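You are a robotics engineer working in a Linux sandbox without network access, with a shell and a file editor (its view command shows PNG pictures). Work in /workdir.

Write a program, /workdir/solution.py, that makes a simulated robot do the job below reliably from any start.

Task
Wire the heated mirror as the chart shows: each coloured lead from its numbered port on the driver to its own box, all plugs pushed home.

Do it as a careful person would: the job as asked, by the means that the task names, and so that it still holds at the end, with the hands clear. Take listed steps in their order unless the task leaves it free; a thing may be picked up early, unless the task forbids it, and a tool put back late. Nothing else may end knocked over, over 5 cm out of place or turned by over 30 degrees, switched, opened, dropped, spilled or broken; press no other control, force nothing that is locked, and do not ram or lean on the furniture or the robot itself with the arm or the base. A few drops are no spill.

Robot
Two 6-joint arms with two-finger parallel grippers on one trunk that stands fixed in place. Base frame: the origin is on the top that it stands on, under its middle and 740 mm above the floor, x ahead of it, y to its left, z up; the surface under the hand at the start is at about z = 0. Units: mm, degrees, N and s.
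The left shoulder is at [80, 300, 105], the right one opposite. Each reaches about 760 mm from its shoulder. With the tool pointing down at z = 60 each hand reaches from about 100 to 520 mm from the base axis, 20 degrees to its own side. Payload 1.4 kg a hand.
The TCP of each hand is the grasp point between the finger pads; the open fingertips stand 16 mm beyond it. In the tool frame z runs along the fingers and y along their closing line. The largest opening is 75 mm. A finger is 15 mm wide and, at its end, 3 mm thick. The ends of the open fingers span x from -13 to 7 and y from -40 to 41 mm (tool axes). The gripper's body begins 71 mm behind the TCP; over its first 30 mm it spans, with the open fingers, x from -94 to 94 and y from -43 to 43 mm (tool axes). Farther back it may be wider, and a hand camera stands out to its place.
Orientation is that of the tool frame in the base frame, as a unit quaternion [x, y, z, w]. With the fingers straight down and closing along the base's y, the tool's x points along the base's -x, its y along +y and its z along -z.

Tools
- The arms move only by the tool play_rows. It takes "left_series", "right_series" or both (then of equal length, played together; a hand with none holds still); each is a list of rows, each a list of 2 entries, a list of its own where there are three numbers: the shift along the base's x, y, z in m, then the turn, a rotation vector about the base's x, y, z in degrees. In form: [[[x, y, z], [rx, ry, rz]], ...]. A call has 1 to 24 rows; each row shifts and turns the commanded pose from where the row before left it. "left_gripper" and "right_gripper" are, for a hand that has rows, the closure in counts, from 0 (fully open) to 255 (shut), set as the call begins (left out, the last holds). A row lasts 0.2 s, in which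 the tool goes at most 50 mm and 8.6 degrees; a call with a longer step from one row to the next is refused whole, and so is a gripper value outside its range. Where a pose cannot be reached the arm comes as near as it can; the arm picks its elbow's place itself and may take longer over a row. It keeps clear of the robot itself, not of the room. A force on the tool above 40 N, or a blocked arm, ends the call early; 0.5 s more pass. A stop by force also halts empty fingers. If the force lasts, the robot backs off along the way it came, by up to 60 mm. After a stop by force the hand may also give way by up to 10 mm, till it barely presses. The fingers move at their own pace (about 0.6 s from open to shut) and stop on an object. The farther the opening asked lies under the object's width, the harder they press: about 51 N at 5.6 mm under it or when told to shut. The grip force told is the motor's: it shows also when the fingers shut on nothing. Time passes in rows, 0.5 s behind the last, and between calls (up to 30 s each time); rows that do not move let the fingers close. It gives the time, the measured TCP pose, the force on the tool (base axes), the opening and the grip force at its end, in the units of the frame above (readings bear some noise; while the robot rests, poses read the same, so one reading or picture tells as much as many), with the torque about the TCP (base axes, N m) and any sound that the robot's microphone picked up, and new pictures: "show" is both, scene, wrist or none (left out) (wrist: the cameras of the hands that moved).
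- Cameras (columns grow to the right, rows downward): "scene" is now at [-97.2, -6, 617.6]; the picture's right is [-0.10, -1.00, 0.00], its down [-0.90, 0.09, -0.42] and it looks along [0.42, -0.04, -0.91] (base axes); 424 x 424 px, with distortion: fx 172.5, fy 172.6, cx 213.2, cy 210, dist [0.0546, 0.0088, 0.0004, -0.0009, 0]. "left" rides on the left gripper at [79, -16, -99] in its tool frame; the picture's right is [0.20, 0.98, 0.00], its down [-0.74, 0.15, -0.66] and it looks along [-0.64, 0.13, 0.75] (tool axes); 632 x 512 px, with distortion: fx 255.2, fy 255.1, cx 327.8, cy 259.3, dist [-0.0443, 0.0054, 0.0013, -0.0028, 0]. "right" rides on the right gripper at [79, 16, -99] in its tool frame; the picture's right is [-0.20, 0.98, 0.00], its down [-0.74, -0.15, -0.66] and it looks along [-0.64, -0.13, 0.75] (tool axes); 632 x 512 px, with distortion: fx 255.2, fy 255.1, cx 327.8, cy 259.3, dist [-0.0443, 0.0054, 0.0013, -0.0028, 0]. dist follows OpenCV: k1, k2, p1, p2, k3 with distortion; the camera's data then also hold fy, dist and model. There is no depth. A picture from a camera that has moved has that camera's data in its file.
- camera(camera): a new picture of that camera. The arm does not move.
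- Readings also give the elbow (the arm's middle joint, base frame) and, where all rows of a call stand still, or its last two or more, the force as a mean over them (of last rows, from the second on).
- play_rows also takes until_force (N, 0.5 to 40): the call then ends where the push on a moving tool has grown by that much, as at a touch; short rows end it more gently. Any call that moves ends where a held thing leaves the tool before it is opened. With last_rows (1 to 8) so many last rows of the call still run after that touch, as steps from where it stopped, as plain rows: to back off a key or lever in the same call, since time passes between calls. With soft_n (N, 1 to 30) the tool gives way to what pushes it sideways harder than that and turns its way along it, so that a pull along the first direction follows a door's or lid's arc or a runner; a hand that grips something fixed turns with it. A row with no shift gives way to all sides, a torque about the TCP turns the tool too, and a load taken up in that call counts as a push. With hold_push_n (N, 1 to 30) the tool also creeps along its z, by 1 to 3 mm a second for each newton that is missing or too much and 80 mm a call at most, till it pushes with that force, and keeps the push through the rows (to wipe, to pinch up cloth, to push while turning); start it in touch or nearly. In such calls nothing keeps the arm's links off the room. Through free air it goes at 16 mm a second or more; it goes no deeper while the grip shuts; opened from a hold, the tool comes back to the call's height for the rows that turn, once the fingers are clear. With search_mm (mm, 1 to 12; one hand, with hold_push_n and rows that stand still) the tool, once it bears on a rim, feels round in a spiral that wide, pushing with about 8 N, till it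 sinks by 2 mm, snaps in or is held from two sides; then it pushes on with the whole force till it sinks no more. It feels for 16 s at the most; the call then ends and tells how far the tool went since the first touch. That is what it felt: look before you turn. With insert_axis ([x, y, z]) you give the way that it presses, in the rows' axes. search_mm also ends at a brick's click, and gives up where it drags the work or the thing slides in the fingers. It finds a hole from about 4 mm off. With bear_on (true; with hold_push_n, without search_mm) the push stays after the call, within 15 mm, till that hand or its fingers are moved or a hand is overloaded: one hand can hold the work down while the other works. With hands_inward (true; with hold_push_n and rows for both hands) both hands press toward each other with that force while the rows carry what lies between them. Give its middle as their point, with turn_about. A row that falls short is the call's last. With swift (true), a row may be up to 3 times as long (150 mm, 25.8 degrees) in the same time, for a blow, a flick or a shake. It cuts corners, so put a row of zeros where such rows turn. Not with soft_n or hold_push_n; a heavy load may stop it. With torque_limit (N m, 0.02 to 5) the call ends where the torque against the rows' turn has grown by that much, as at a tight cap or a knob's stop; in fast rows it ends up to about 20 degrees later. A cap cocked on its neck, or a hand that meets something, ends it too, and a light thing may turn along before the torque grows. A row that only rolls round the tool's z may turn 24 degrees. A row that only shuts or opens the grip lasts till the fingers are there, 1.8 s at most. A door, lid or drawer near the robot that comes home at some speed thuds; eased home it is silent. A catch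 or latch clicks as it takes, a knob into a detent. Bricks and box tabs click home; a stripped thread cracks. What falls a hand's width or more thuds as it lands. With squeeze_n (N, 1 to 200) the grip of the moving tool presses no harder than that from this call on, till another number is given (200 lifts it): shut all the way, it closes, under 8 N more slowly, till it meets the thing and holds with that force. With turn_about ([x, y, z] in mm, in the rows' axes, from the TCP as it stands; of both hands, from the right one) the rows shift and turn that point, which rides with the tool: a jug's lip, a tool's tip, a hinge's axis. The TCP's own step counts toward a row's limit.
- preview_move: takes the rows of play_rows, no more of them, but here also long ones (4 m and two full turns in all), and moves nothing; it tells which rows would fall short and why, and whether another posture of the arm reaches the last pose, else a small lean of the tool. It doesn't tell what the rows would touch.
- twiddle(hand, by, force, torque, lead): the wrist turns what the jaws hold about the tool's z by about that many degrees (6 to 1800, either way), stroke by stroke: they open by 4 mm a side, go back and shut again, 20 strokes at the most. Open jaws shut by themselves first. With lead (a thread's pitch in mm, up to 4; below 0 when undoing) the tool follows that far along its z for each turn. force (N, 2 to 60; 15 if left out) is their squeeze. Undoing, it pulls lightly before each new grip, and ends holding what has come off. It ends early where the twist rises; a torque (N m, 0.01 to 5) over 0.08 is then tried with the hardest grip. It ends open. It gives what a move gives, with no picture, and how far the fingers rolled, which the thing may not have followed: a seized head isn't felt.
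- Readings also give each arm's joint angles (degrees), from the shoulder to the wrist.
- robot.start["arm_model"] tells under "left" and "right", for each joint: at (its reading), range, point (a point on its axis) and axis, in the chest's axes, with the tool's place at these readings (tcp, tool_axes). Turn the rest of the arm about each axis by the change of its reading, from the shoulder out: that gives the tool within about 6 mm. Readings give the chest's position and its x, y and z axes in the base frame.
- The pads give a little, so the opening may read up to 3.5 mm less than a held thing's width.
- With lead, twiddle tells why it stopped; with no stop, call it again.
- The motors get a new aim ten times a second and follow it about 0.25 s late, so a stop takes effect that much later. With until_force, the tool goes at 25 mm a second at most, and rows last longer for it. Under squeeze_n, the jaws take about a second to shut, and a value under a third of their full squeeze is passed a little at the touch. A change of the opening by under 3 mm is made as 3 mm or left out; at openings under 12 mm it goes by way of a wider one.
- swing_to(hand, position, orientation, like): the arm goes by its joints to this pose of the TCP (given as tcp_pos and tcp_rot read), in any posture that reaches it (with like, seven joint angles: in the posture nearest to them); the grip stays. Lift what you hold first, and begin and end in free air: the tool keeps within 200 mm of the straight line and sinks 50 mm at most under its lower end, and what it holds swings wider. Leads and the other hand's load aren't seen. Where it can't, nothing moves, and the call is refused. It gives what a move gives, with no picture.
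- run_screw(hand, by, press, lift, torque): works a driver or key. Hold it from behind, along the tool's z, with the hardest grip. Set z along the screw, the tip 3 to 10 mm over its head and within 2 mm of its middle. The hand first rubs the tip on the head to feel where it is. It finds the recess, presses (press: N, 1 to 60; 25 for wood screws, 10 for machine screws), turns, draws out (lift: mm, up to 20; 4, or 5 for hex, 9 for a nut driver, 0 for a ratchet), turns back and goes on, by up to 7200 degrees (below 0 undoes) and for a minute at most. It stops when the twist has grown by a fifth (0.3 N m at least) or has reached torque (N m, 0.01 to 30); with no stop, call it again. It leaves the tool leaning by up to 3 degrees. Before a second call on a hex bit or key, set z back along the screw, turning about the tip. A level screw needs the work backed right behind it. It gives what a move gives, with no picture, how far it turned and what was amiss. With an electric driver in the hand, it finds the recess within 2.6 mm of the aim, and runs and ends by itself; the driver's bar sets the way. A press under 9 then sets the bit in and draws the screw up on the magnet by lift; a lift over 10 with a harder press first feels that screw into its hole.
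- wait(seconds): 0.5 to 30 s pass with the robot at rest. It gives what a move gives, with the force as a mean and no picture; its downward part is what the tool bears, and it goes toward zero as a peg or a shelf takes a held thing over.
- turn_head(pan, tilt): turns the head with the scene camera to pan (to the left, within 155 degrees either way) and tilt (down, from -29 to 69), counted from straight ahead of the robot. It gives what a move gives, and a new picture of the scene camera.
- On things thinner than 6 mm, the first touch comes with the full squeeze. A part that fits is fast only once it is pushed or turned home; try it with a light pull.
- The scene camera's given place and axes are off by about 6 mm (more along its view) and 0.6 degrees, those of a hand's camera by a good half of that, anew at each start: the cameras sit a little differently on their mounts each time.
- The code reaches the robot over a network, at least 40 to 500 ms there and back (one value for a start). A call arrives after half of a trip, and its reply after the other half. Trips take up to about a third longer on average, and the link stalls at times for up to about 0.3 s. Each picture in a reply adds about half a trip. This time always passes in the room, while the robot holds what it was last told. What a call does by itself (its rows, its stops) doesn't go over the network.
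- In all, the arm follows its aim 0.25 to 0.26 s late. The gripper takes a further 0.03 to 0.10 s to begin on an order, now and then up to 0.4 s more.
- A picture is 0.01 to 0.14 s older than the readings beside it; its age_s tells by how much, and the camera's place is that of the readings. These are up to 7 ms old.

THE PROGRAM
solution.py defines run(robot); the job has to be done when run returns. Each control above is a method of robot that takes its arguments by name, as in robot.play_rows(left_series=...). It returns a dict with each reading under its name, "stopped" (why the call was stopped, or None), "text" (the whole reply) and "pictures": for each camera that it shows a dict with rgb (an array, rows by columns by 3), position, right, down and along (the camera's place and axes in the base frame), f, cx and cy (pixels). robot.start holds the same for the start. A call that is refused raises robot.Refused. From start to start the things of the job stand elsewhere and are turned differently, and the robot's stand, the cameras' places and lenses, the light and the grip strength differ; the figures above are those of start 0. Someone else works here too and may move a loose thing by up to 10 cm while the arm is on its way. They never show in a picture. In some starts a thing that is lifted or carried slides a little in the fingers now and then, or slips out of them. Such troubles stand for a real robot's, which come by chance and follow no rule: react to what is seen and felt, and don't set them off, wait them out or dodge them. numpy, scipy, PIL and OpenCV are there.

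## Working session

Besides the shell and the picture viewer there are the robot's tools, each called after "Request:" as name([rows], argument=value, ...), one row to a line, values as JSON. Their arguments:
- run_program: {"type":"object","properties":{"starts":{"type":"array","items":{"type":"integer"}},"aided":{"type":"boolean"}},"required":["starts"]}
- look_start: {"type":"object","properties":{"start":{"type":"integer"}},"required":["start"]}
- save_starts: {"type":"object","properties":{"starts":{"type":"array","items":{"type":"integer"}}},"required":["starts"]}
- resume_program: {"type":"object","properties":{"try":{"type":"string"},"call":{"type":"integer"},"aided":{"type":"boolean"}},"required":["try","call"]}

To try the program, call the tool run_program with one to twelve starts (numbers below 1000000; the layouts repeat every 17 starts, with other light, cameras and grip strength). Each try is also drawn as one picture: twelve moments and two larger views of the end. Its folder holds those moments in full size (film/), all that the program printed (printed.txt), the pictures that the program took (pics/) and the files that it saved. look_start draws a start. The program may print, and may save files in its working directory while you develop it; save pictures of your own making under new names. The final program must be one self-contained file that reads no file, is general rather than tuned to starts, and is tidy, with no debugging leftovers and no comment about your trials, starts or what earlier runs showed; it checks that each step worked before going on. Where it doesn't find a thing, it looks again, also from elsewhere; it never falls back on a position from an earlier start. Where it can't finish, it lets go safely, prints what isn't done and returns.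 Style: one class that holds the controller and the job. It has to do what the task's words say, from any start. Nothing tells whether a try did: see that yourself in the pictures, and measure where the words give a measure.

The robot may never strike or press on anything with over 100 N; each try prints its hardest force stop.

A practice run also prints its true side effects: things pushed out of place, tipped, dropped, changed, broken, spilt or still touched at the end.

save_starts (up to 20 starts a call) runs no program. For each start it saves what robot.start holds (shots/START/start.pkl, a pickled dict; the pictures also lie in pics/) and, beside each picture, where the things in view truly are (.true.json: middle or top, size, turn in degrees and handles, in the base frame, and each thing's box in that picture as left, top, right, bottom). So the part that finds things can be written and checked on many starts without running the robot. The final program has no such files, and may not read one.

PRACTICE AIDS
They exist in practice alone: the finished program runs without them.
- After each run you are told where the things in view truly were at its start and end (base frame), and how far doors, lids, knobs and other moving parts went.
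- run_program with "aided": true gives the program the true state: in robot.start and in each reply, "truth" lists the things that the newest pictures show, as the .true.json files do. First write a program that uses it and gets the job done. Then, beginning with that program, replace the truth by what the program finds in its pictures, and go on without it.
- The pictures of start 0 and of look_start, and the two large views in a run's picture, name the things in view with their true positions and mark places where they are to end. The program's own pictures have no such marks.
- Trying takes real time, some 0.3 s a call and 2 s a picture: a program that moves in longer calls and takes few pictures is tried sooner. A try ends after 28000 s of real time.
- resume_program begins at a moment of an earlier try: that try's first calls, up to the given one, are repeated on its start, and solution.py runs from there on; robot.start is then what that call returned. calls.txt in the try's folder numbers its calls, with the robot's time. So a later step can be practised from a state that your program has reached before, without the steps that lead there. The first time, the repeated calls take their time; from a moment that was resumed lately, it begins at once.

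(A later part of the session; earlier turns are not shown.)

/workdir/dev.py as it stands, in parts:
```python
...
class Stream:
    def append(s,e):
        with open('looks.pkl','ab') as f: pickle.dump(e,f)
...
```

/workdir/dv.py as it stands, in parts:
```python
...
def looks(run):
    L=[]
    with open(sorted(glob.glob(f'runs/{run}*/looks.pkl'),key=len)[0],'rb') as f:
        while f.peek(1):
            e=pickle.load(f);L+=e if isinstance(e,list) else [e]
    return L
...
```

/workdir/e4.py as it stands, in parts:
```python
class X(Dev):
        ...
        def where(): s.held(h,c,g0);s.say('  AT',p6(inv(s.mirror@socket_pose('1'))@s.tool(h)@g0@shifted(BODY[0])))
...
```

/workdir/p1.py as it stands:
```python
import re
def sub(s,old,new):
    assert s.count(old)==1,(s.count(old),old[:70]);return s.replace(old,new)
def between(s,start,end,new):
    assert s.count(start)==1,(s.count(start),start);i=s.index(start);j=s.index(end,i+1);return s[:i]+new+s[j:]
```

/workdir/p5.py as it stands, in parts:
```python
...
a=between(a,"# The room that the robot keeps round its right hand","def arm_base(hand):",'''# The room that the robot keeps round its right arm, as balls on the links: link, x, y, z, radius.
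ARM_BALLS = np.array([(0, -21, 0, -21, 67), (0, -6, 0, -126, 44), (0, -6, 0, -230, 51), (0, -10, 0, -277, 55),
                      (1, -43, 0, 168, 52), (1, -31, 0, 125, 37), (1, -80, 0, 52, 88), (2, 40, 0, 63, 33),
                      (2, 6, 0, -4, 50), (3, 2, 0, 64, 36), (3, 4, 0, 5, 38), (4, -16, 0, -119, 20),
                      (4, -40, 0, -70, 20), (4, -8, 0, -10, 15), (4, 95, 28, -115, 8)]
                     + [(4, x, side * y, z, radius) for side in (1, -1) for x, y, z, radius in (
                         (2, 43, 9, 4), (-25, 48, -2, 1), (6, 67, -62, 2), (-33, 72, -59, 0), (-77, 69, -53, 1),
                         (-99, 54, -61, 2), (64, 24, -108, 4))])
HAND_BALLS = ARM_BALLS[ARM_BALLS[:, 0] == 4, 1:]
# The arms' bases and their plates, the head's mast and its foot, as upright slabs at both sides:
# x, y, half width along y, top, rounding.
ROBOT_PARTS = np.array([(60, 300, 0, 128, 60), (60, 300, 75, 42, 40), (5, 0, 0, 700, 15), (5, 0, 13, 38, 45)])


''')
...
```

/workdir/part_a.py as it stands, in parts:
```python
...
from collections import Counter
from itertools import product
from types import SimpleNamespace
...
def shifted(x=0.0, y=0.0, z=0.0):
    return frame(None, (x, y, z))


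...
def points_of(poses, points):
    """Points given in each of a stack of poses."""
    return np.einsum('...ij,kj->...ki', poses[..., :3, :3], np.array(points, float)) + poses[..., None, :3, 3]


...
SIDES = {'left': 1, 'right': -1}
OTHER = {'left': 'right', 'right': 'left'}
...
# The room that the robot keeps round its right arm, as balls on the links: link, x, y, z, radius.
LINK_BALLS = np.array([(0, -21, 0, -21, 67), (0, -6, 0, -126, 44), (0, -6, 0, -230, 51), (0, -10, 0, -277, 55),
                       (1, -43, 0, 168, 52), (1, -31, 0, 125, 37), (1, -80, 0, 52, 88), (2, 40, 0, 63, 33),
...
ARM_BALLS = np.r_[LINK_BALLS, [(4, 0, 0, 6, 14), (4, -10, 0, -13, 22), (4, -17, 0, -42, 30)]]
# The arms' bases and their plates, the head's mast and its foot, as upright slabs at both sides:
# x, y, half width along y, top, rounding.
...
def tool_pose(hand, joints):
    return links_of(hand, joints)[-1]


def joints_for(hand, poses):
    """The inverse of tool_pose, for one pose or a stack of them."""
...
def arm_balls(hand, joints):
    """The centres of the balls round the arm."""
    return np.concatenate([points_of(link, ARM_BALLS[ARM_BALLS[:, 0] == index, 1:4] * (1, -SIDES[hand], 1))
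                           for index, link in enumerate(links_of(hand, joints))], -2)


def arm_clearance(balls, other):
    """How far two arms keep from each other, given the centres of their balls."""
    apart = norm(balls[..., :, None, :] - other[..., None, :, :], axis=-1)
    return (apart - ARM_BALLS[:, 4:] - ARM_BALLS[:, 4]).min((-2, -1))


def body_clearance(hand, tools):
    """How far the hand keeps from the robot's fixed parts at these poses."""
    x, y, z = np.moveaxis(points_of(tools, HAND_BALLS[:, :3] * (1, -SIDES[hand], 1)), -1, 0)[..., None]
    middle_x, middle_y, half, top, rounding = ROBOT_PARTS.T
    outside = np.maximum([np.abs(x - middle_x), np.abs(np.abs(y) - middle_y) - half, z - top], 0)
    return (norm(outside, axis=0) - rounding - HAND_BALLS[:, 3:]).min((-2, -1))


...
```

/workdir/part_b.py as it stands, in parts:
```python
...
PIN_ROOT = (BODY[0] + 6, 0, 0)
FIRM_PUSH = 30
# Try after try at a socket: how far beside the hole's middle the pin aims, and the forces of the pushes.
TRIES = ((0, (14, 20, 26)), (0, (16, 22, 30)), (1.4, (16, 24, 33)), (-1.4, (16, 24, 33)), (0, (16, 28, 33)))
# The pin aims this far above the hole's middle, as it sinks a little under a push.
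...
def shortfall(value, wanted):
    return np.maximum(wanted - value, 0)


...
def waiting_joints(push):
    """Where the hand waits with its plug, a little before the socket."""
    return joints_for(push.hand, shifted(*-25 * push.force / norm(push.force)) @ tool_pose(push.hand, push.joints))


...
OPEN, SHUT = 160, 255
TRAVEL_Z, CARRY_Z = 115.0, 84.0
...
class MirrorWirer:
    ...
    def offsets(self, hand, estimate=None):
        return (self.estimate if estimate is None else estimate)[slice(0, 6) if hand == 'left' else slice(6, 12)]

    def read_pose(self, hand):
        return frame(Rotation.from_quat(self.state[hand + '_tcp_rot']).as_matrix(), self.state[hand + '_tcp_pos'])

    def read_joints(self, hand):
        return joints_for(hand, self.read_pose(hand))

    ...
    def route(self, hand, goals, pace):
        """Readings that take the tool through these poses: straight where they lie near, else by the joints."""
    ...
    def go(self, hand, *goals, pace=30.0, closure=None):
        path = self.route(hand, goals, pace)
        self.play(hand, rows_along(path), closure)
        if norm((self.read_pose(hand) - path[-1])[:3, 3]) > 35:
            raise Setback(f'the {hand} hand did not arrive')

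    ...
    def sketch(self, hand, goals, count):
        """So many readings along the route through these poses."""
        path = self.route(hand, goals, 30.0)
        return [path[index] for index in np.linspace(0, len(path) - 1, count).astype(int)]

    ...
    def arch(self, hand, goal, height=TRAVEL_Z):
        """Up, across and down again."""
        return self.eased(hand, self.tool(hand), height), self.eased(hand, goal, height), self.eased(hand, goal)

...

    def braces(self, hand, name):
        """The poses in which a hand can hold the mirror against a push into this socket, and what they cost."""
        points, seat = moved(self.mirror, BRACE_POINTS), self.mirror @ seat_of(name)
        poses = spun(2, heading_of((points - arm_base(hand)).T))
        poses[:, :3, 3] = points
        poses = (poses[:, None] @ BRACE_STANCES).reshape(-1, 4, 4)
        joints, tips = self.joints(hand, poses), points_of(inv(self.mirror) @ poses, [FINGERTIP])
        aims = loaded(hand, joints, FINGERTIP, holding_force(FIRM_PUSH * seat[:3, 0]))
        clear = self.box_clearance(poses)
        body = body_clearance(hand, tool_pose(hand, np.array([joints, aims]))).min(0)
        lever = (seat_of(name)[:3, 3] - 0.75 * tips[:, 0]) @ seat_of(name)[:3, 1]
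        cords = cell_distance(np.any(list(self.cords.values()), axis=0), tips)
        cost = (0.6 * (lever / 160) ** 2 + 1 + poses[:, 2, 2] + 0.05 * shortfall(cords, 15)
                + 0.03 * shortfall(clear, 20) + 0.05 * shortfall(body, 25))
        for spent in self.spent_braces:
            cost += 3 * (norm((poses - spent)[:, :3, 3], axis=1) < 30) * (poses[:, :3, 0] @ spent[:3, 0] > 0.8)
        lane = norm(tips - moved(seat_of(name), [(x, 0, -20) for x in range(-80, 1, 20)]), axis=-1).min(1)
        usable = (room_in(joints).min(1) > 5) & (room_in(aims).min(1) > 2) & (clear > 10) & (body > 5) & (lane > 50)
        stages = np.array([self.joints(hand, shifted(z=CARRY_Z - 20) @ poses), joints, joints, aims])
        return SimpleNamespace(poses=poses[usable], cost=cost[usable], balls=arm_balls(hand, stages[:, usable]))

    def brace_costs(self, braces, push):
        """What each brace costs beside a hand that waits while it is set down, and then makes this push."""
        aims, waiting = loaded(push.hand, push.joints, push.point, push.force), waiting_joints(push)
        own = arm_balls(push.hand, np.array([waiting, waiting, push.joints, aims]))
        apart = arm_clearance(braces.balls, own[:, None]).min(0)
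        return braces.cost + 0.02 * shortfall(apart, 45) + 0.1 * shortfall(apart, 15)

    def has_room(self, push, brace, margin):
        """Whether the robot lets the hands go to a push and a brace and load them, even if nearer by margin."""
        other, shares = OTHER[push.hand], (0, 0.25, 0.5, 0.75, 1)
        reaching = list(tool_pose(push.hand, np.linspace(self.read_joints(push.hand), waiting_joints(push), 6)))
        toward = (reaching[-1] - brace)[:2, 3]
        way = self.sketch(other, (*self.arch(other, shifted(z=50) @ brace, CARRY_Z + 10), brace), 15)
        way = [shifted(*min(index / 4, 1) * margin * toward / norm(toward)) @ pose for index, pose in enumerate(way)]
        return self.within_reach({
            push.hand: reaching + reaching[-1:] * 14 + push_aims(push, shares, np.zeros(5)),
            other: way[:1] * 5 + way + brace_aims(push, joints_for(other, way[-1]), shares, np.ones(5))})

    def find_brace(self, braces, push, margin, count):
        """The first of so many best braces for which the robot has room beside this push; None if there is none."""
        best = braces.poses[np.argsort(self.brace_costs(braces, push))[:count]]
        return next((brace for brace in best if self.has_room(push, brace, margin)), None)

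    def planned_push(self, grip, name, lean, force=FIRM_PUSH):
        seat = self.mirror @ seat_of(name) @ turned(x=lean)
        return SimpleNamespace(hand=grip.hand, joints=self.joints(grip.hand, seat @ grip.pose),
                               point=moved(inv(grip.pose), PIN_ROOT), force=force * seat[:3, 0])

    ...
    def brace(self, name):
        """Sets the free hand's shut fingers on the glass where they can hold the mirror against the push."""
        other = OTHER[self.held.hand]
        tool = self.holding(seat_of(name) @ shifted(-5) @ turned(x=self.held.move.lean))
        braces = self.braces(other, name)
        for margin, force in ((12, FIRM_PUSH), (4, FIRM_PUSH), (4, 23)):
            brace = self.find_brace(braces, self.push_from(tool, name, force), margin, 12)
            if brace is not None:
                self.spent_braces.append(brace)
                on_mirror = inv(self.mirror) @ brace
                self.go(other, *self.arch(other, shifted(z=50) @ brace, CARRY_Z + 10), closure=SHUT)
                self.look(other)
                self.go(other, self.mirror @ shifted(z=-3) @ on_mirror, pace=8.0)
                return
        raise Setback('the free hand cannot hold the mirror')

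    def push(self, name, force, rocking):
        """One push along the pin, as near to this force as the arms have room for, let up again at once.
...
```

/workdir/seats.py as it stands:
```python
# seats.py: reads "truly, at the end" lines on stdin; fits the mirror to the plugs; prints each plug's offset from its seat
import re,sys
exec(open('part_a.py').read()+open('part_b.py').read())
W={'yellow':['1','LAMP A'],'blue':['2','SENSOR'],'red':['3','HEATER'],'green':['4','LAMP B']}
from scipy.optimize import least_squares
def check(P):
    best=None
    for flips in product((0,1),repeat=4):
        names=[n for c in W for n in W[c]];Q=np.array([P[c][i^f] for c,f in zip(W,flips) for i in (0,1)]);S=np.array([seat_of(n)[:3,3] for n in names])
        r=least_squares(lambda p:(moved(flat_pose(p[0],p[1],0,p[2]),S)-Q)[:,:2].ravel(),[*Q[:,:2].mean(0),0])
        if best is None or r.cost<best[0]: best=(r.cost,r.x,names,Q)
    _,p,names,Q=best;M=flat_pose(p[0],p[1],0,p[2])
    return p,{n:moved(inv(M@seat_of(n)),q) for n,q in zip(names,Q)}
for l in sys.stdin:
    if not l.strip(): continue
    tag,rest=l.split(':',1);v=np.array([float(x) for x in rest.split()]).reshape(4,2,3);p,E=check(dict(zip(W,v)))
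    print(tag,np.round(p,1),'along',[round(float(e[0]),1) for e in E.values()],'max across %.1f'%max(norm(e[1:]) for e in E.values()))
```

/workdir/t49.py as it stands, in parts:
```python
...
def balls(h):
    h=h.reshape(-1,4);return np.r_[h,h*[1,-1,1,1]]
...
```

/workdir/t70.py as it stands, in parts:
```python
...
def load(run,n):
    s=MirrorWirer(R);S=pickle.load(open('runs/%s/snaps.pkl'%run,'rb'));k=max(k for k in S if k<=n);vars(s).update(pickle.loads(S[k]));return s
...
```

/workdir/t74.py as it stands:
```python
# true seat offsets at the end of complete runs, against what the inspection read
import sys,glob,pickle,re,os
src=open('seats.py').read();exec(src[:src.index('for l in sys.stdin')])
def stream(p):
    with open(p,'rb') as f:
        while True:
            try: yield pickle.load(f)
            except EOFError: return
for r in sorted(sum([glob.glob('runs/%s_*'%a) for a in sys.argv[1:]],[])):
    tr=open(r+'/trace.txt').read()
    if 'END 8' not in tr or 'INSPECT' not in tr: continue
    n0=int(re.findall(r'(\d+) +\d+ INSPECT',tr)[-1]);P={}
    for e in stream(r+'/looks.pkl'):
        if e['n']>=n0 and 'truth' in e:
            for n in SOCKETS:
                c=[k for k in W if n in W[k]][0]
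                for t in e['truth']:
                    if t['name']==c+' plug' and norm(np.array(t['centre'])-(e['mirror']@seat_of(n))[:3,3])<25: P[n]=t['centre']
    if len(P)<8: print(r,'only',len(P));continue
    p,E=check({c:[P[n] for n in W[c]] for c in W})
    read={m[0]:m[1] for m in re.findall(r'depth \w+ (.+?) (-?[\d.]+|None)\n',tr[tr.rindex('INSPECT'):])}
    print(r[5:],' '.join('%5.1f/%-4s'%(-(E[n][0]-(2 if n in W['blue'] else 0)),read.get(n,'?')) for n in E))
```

View /workdir/v/a.png

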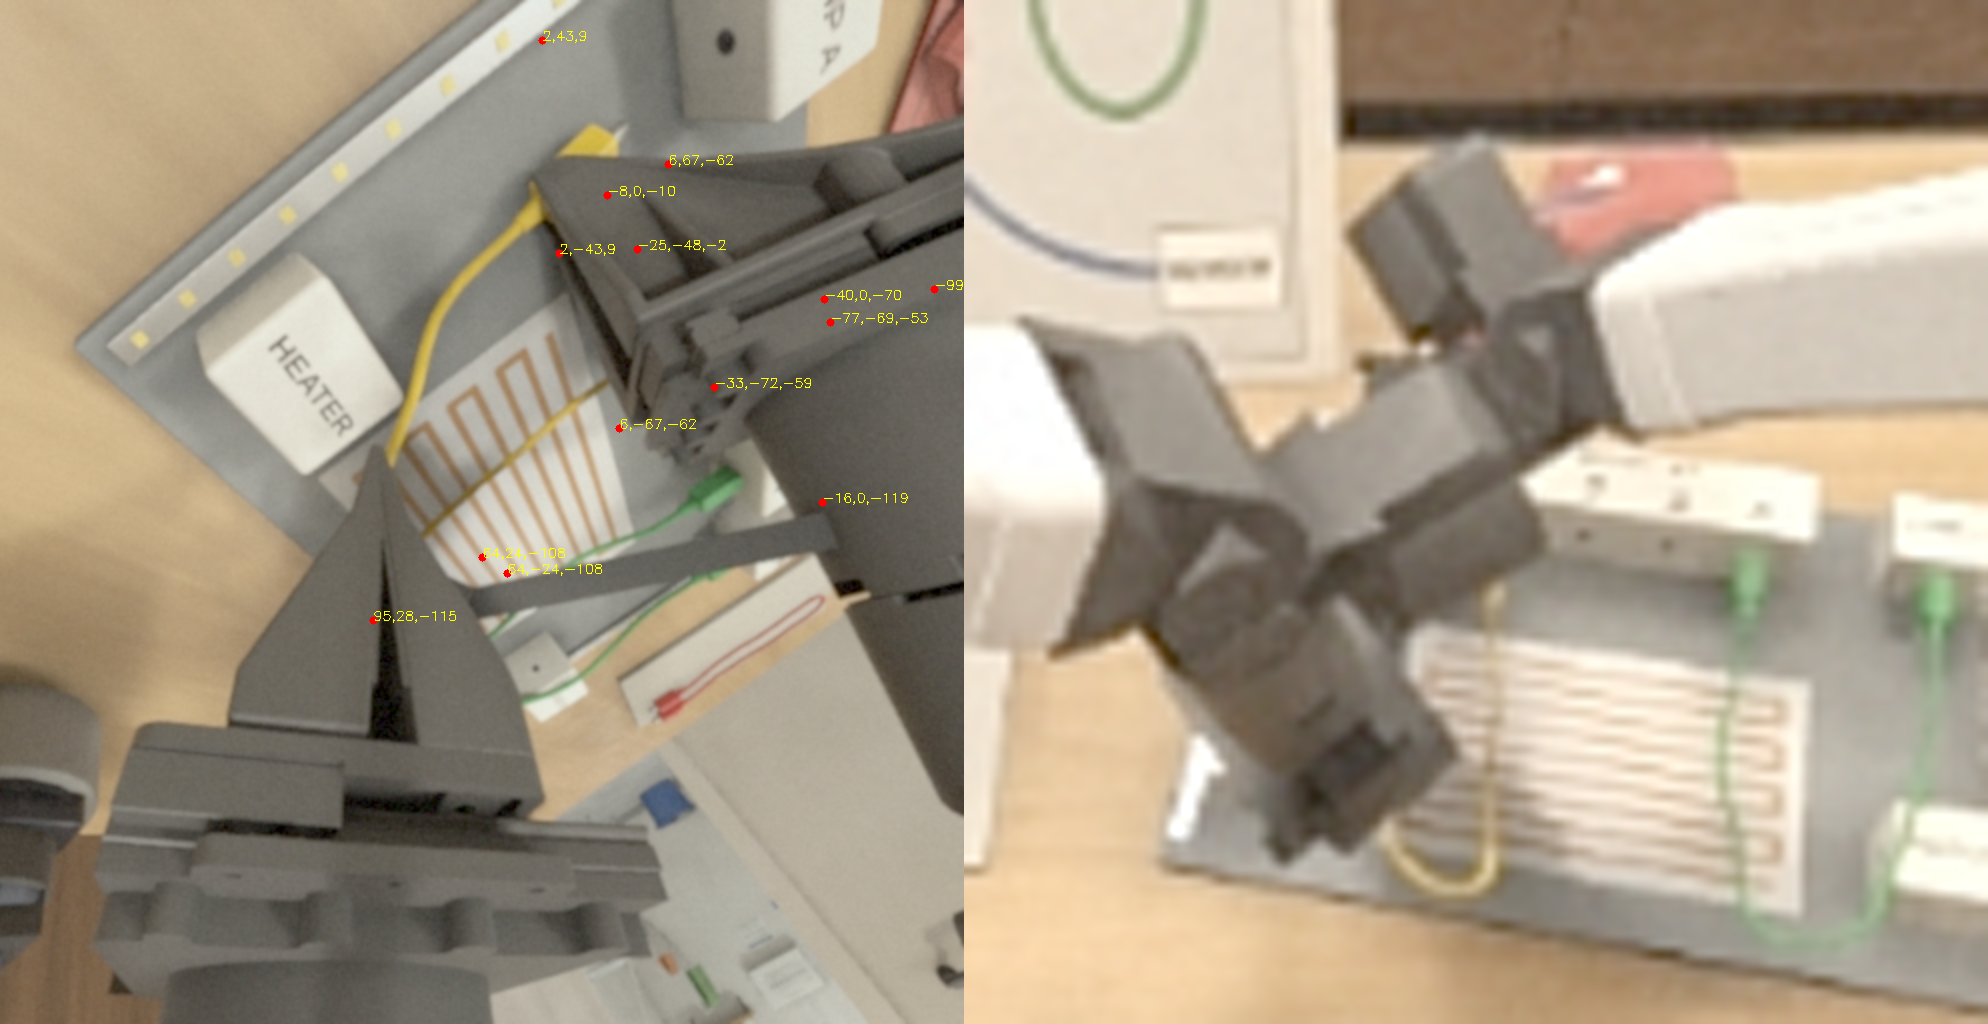

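```bash
cd /workdir
cat > p71.py <<'E'
from p1 import *
a=open('part_a.py').read();b=open('part_b.py').read()
a=between(a,"LINK_BALLS = np.array([(0, -21","# The arms' bases and their plates",'''ARM_BALLS = np.array([(0, -21, 0, -21, 67), (0, -6, 0, -126, 44), (0, -6, 0, -230, 51), (0, -10, 0, -277, 55),
                      (1, -43, 0, 168, 52), (1, -31, 0, 125, 37), (1, -80, 0, 52, 88), (2, 40, 0, 63, 33),
                      (2, 6, 0, -4, 50), (3, 2, 0, 64, 36), (3, 4, 0, 5, 38), (4, -16, 0, -119, 20),
                      (4, -40, 0, -70, 20), (4, -8, 0, -10, 15), (4, 95, 28, -115, 8)]
                     + [(4, x, side * y, z, radius) for side in (1, -1) for x, y, z, radius in (
                         (2, 43, 9, 4), (-25, 48, -2, 1), (6, 67, -62, 2), (-33, 72, -59, 0), (-77, 69, -53, 1),
                         (-99, 54, -61, 2), (64, 24, -108, 4))])
HAND_BALLS = ARM_BALLS[ARM_BALLS[:, 0] == 4, 1:]
# What the right hand truly fills, with its shut fingers, its body and its camera: x, y, z, radius.
SOLID_BALLS = np.array([(0, 0, 6, 12), (-10, 0, -13, 20), (-17, 0, -42, 28), (-12, 22, -78, 26), (-12, -22, -78, 26),
                        (-68, 22, -78, 26), (-68, -22, -78, 26), (-44, 0, -125, 36), (30, 10, -120, 15),
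                        (80, 16, -108, 26)])
''')
a=between(a,"def arm_clearance(balls, other):","def body_clearance(",'''def ball_clearance(balls, other, radii):
    """How far two sets of balls keep from each other, given their centres."""
    apart = norm(balls[..., :, None, :] - other[..., None, :, :], axis=-1)
    return (apart - radii[:, None] - radii).min((-2, -1))


''')
b=sub(b,'''        return SimpleNamespace(poses=poses[usable], cost=cost[usable], balls=arm_balls(hand, stages[:, usable]))
''','''        return SimpleNamespace(poses=poses[usable], cost=cost[usable], balls=arm_balls(hand, stages[:, usable]),
                               solids=self.solids(hand, stages[:2, usable]))
''')
b=sub(b,'''    def braces(self, hand, name):''','''    def solids(self, hand, joints):
        """The centres of the balls that the hand is believed to fill at these readings."""
        return points_of(tool_pose(hand, joints + self.offsets(hand)), SOLID_BALLS[:, :3] * (1, -SIDES[hand], 1))

    def hands_apart(self, solids, push):
        """How far the free hand's solids keep from the hand that waits for this push or makes it."""
        own = self.solids(push.hand, np.array([waiting_joints(push), push.joints]))
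        return ball_clearance(solids[..., None, :, :], own, SOLID_BALLS[:, 3]).min(-1)

    def braces(self, hand, name):''')
b=sub(b,'''        apart = arm_clearance(braces.balls, own[:, None]).min(0)
        return braces.cost + 0.02 * shortfall(apart, 45) + 0.1 * shortfall(apart, 15)
''','''        arms = ball_clearance(braces.balls, own[:, None], ARM_BALLS[:, 4]).min(0)
        hands = self.hands_apart(braces.solids, push).min(0)
        cost = braces.cost + 0.02 * shortfall(arms, 45) + 0.1 * shortfall(arms, 15) + 0.03 * shortfall(hands, 30)
        return np.where(hands > HANDS_APART, cost, np.inf)
''')
b=sub(b,'''        way = self.sketch(other, (*self.arch(other, shifted(z=50) @ brace, CARRY_Z + 10), brace), 15)
        way = [shifted(''','''        way = self.sketch(other, self.way_to(other, brace), 15)
        way = [shifted(''')
b=between(b,"    def find_brace(self, braces, push, margin, count):","    def planned_push(",'''    def way_to(self, hand, brace):
        return (*self.arch(hand, shifted(z=50) @ brace, CARRY_Z + 10), brace)

    def way_is_free(self, push, brace):
        """Whether the free hand can come to this brace and leave it again without touching the other."""
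        hand = OTHER[push.hand]
        try:
            way = np.array(self.route(hand, self.way_to(hand, brace), 20.0))
        except Setback:
            return False
        return self.hands_apart(self.solids(hand, joints_for(hand, way)), push).min() > HANDS_APART

    def find_brace(self, braces, push, margin, count):
        """The first of so many best braces for which the robot has room beside this push; None if there is none."""
        costs = self.brace_costs(braces, push)
        best = [index for index in np.argsort(costs)[:count + 12] if costs[index] < costs.min() + 3]
        free = islice((brace for brace in braces.poses[best] if self.way_is_free(push, brace)), count)
        return next((brace for brace in free if self.has_room(push, brace, margin)), None)

''')
b=sub(b,"self.go(other, *self.arch(other, shifted(z=50) @ brace, CARRY_Z + 10), closure=SHUT)","self.go(other, *self.way_to(other, brace)[:-1], closure=SHUT)")
a=sub(a,"from itertools import product","from itertools import islice, product")
b=sub(b,"FIRM_PUSH = 30\n","FIRM_PUSH = 30\nHANDS_APART = 10\n")
open('part_a.py','w').write(a);open('part_b.py','w').write(b)
E
python3 p71.py && cat > t76.py <<'E'
# solid clearance between the hands at each brace look of earlier runs, and along the way from the park
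import sys,glob,pickle,re
exec(open('part_a.py').read()+open('part_b.py').read())
np.set_printoptions(precision=0,suppress=True,linewidth=200)
class Rb: start={}
def stream(p):
    with open(p,'rb') as f:
        while True:
            try: yield pickle.load(f)
            except EOFError: return
A=[]
for r in sorted(sum([glob.glob('runs/%s_*'%a) for a in sys.argv[1:]],[])):
    S=pickle.load(open(r+'/snaps.pkl','rb'));tr=open(r+'/trace.txt').read();last=None
    for e in stream(r+'/looks.pkl'):
        if e['hand']=='scene' or not e['held']: continue
        if e['hand']!=e['held']['hand'] and last is not None:
            s=MirrorWirer(Rb);vars(s).update(pickle.loads(S[max(k for k in S if k<=e['n'])]));o=e['hand'];h=OTHER[o]
            s.state=last['state'];jh=s.read_joints(h);goal=e['camera']@e['tic']
            try: way=np.array(s.route(o,s.way_to(o,shifted(z=-50)@goal),20.))
            except Setback: continue
            d=ball_clearance(s.solids(o,joints_for(o,way)),s.solids(h,jh),SOLID_BALLS[:,3])
            s.state=e['state'];push=norm(s.read_pose(h)[:3,3]-tool_pose(h,jh)[:3,3])
            nxt=re.search(r'\n *(%d|%d) +\d+ (SETBACK|STOP)'%(e['n']+1,e['n']+2),tr)
            A.append(d.min())
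            if d.min()<16 or push>1.5 or nxt: print(r[5:],e['n'],h,'way %.0f end %.0f'%(d[:-3].min(),d[-1]),'holder moved %.1f'%push,nxt.group(2) if nxt else '')
        if e['hand']==e['held']['hand']: last=e
print(len(A),np.percentile(A,[5,10,25,50,75]))
E
python3 t76.py 039 040
```

```text
039_start18 116 left way 41 end 11 holder moved 0.4 
039_start18 579 right way -8 end -17 holder moved 0.4 
039_start35 114 left way 42 end 13 holder moved 0.2 
039_start35 801 right way 69 end 48 holder moved 1.8 
039_start37 174 right way -1 end -18 holder moved 1.8 
039_start37 226 right way 13 end 11 holder moved 0.8 
039_start39 350 right way 33 end 5 holder moved 2.7 
039_start39 404 right way -16 end -38 holder moved 19.8 SETBACK
039_start39 556 right way -16 end -38 holder moved 18.0 SETBACK
039_start39 986 right way -1 end 5 holder moved 4.7 
039_start40 91 right way 16 end -15 holder moved 0.1 
039_start40 886 left way 29 end 6 holder moved 0.4 
039_start41 130 right way 24 end 1 holder moved 0.4 
039_start42 416 right way 23 end -4 holder moved 0.5 
039_start44 108 right way 12 end -17 holder moved 0.5 
039_start44 625 right way 13 end 9 holder moved 0.3 
039_start44 738 right way 21 end 4 holder moved 0.2 
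039_start45 276 right way 53 end 34 holder moved 1.9 
039_start45 359 right way -25 end -33 holder moved 20.7 STOP
039_start49 102 right way -2 end -21 holder moved 0.3 
039_start49 773 left way 5 end -12 holder moved 0.2 
040_start39 319 right way 32 end 4 holder moved 0.4 
040_start42 289 right way 61 end 46 holder moved 1.6 
040_start42 444 left way 109 end 100 holder moved 3.0 
040_start51 264 right way 32 end 10 holder moved 0.1 
040_start60 759 right way 94 end 84 holder moved 1.7 
040_start63 80 right way 30 end 0 holder moved 0.5 
040_start64 80 right way 43 end 9 holder moved 1.1 
040_start65 485 left way 129 end 114 holder moved 1.8 
194 [-2. 11. 42. 65. 86.]
```

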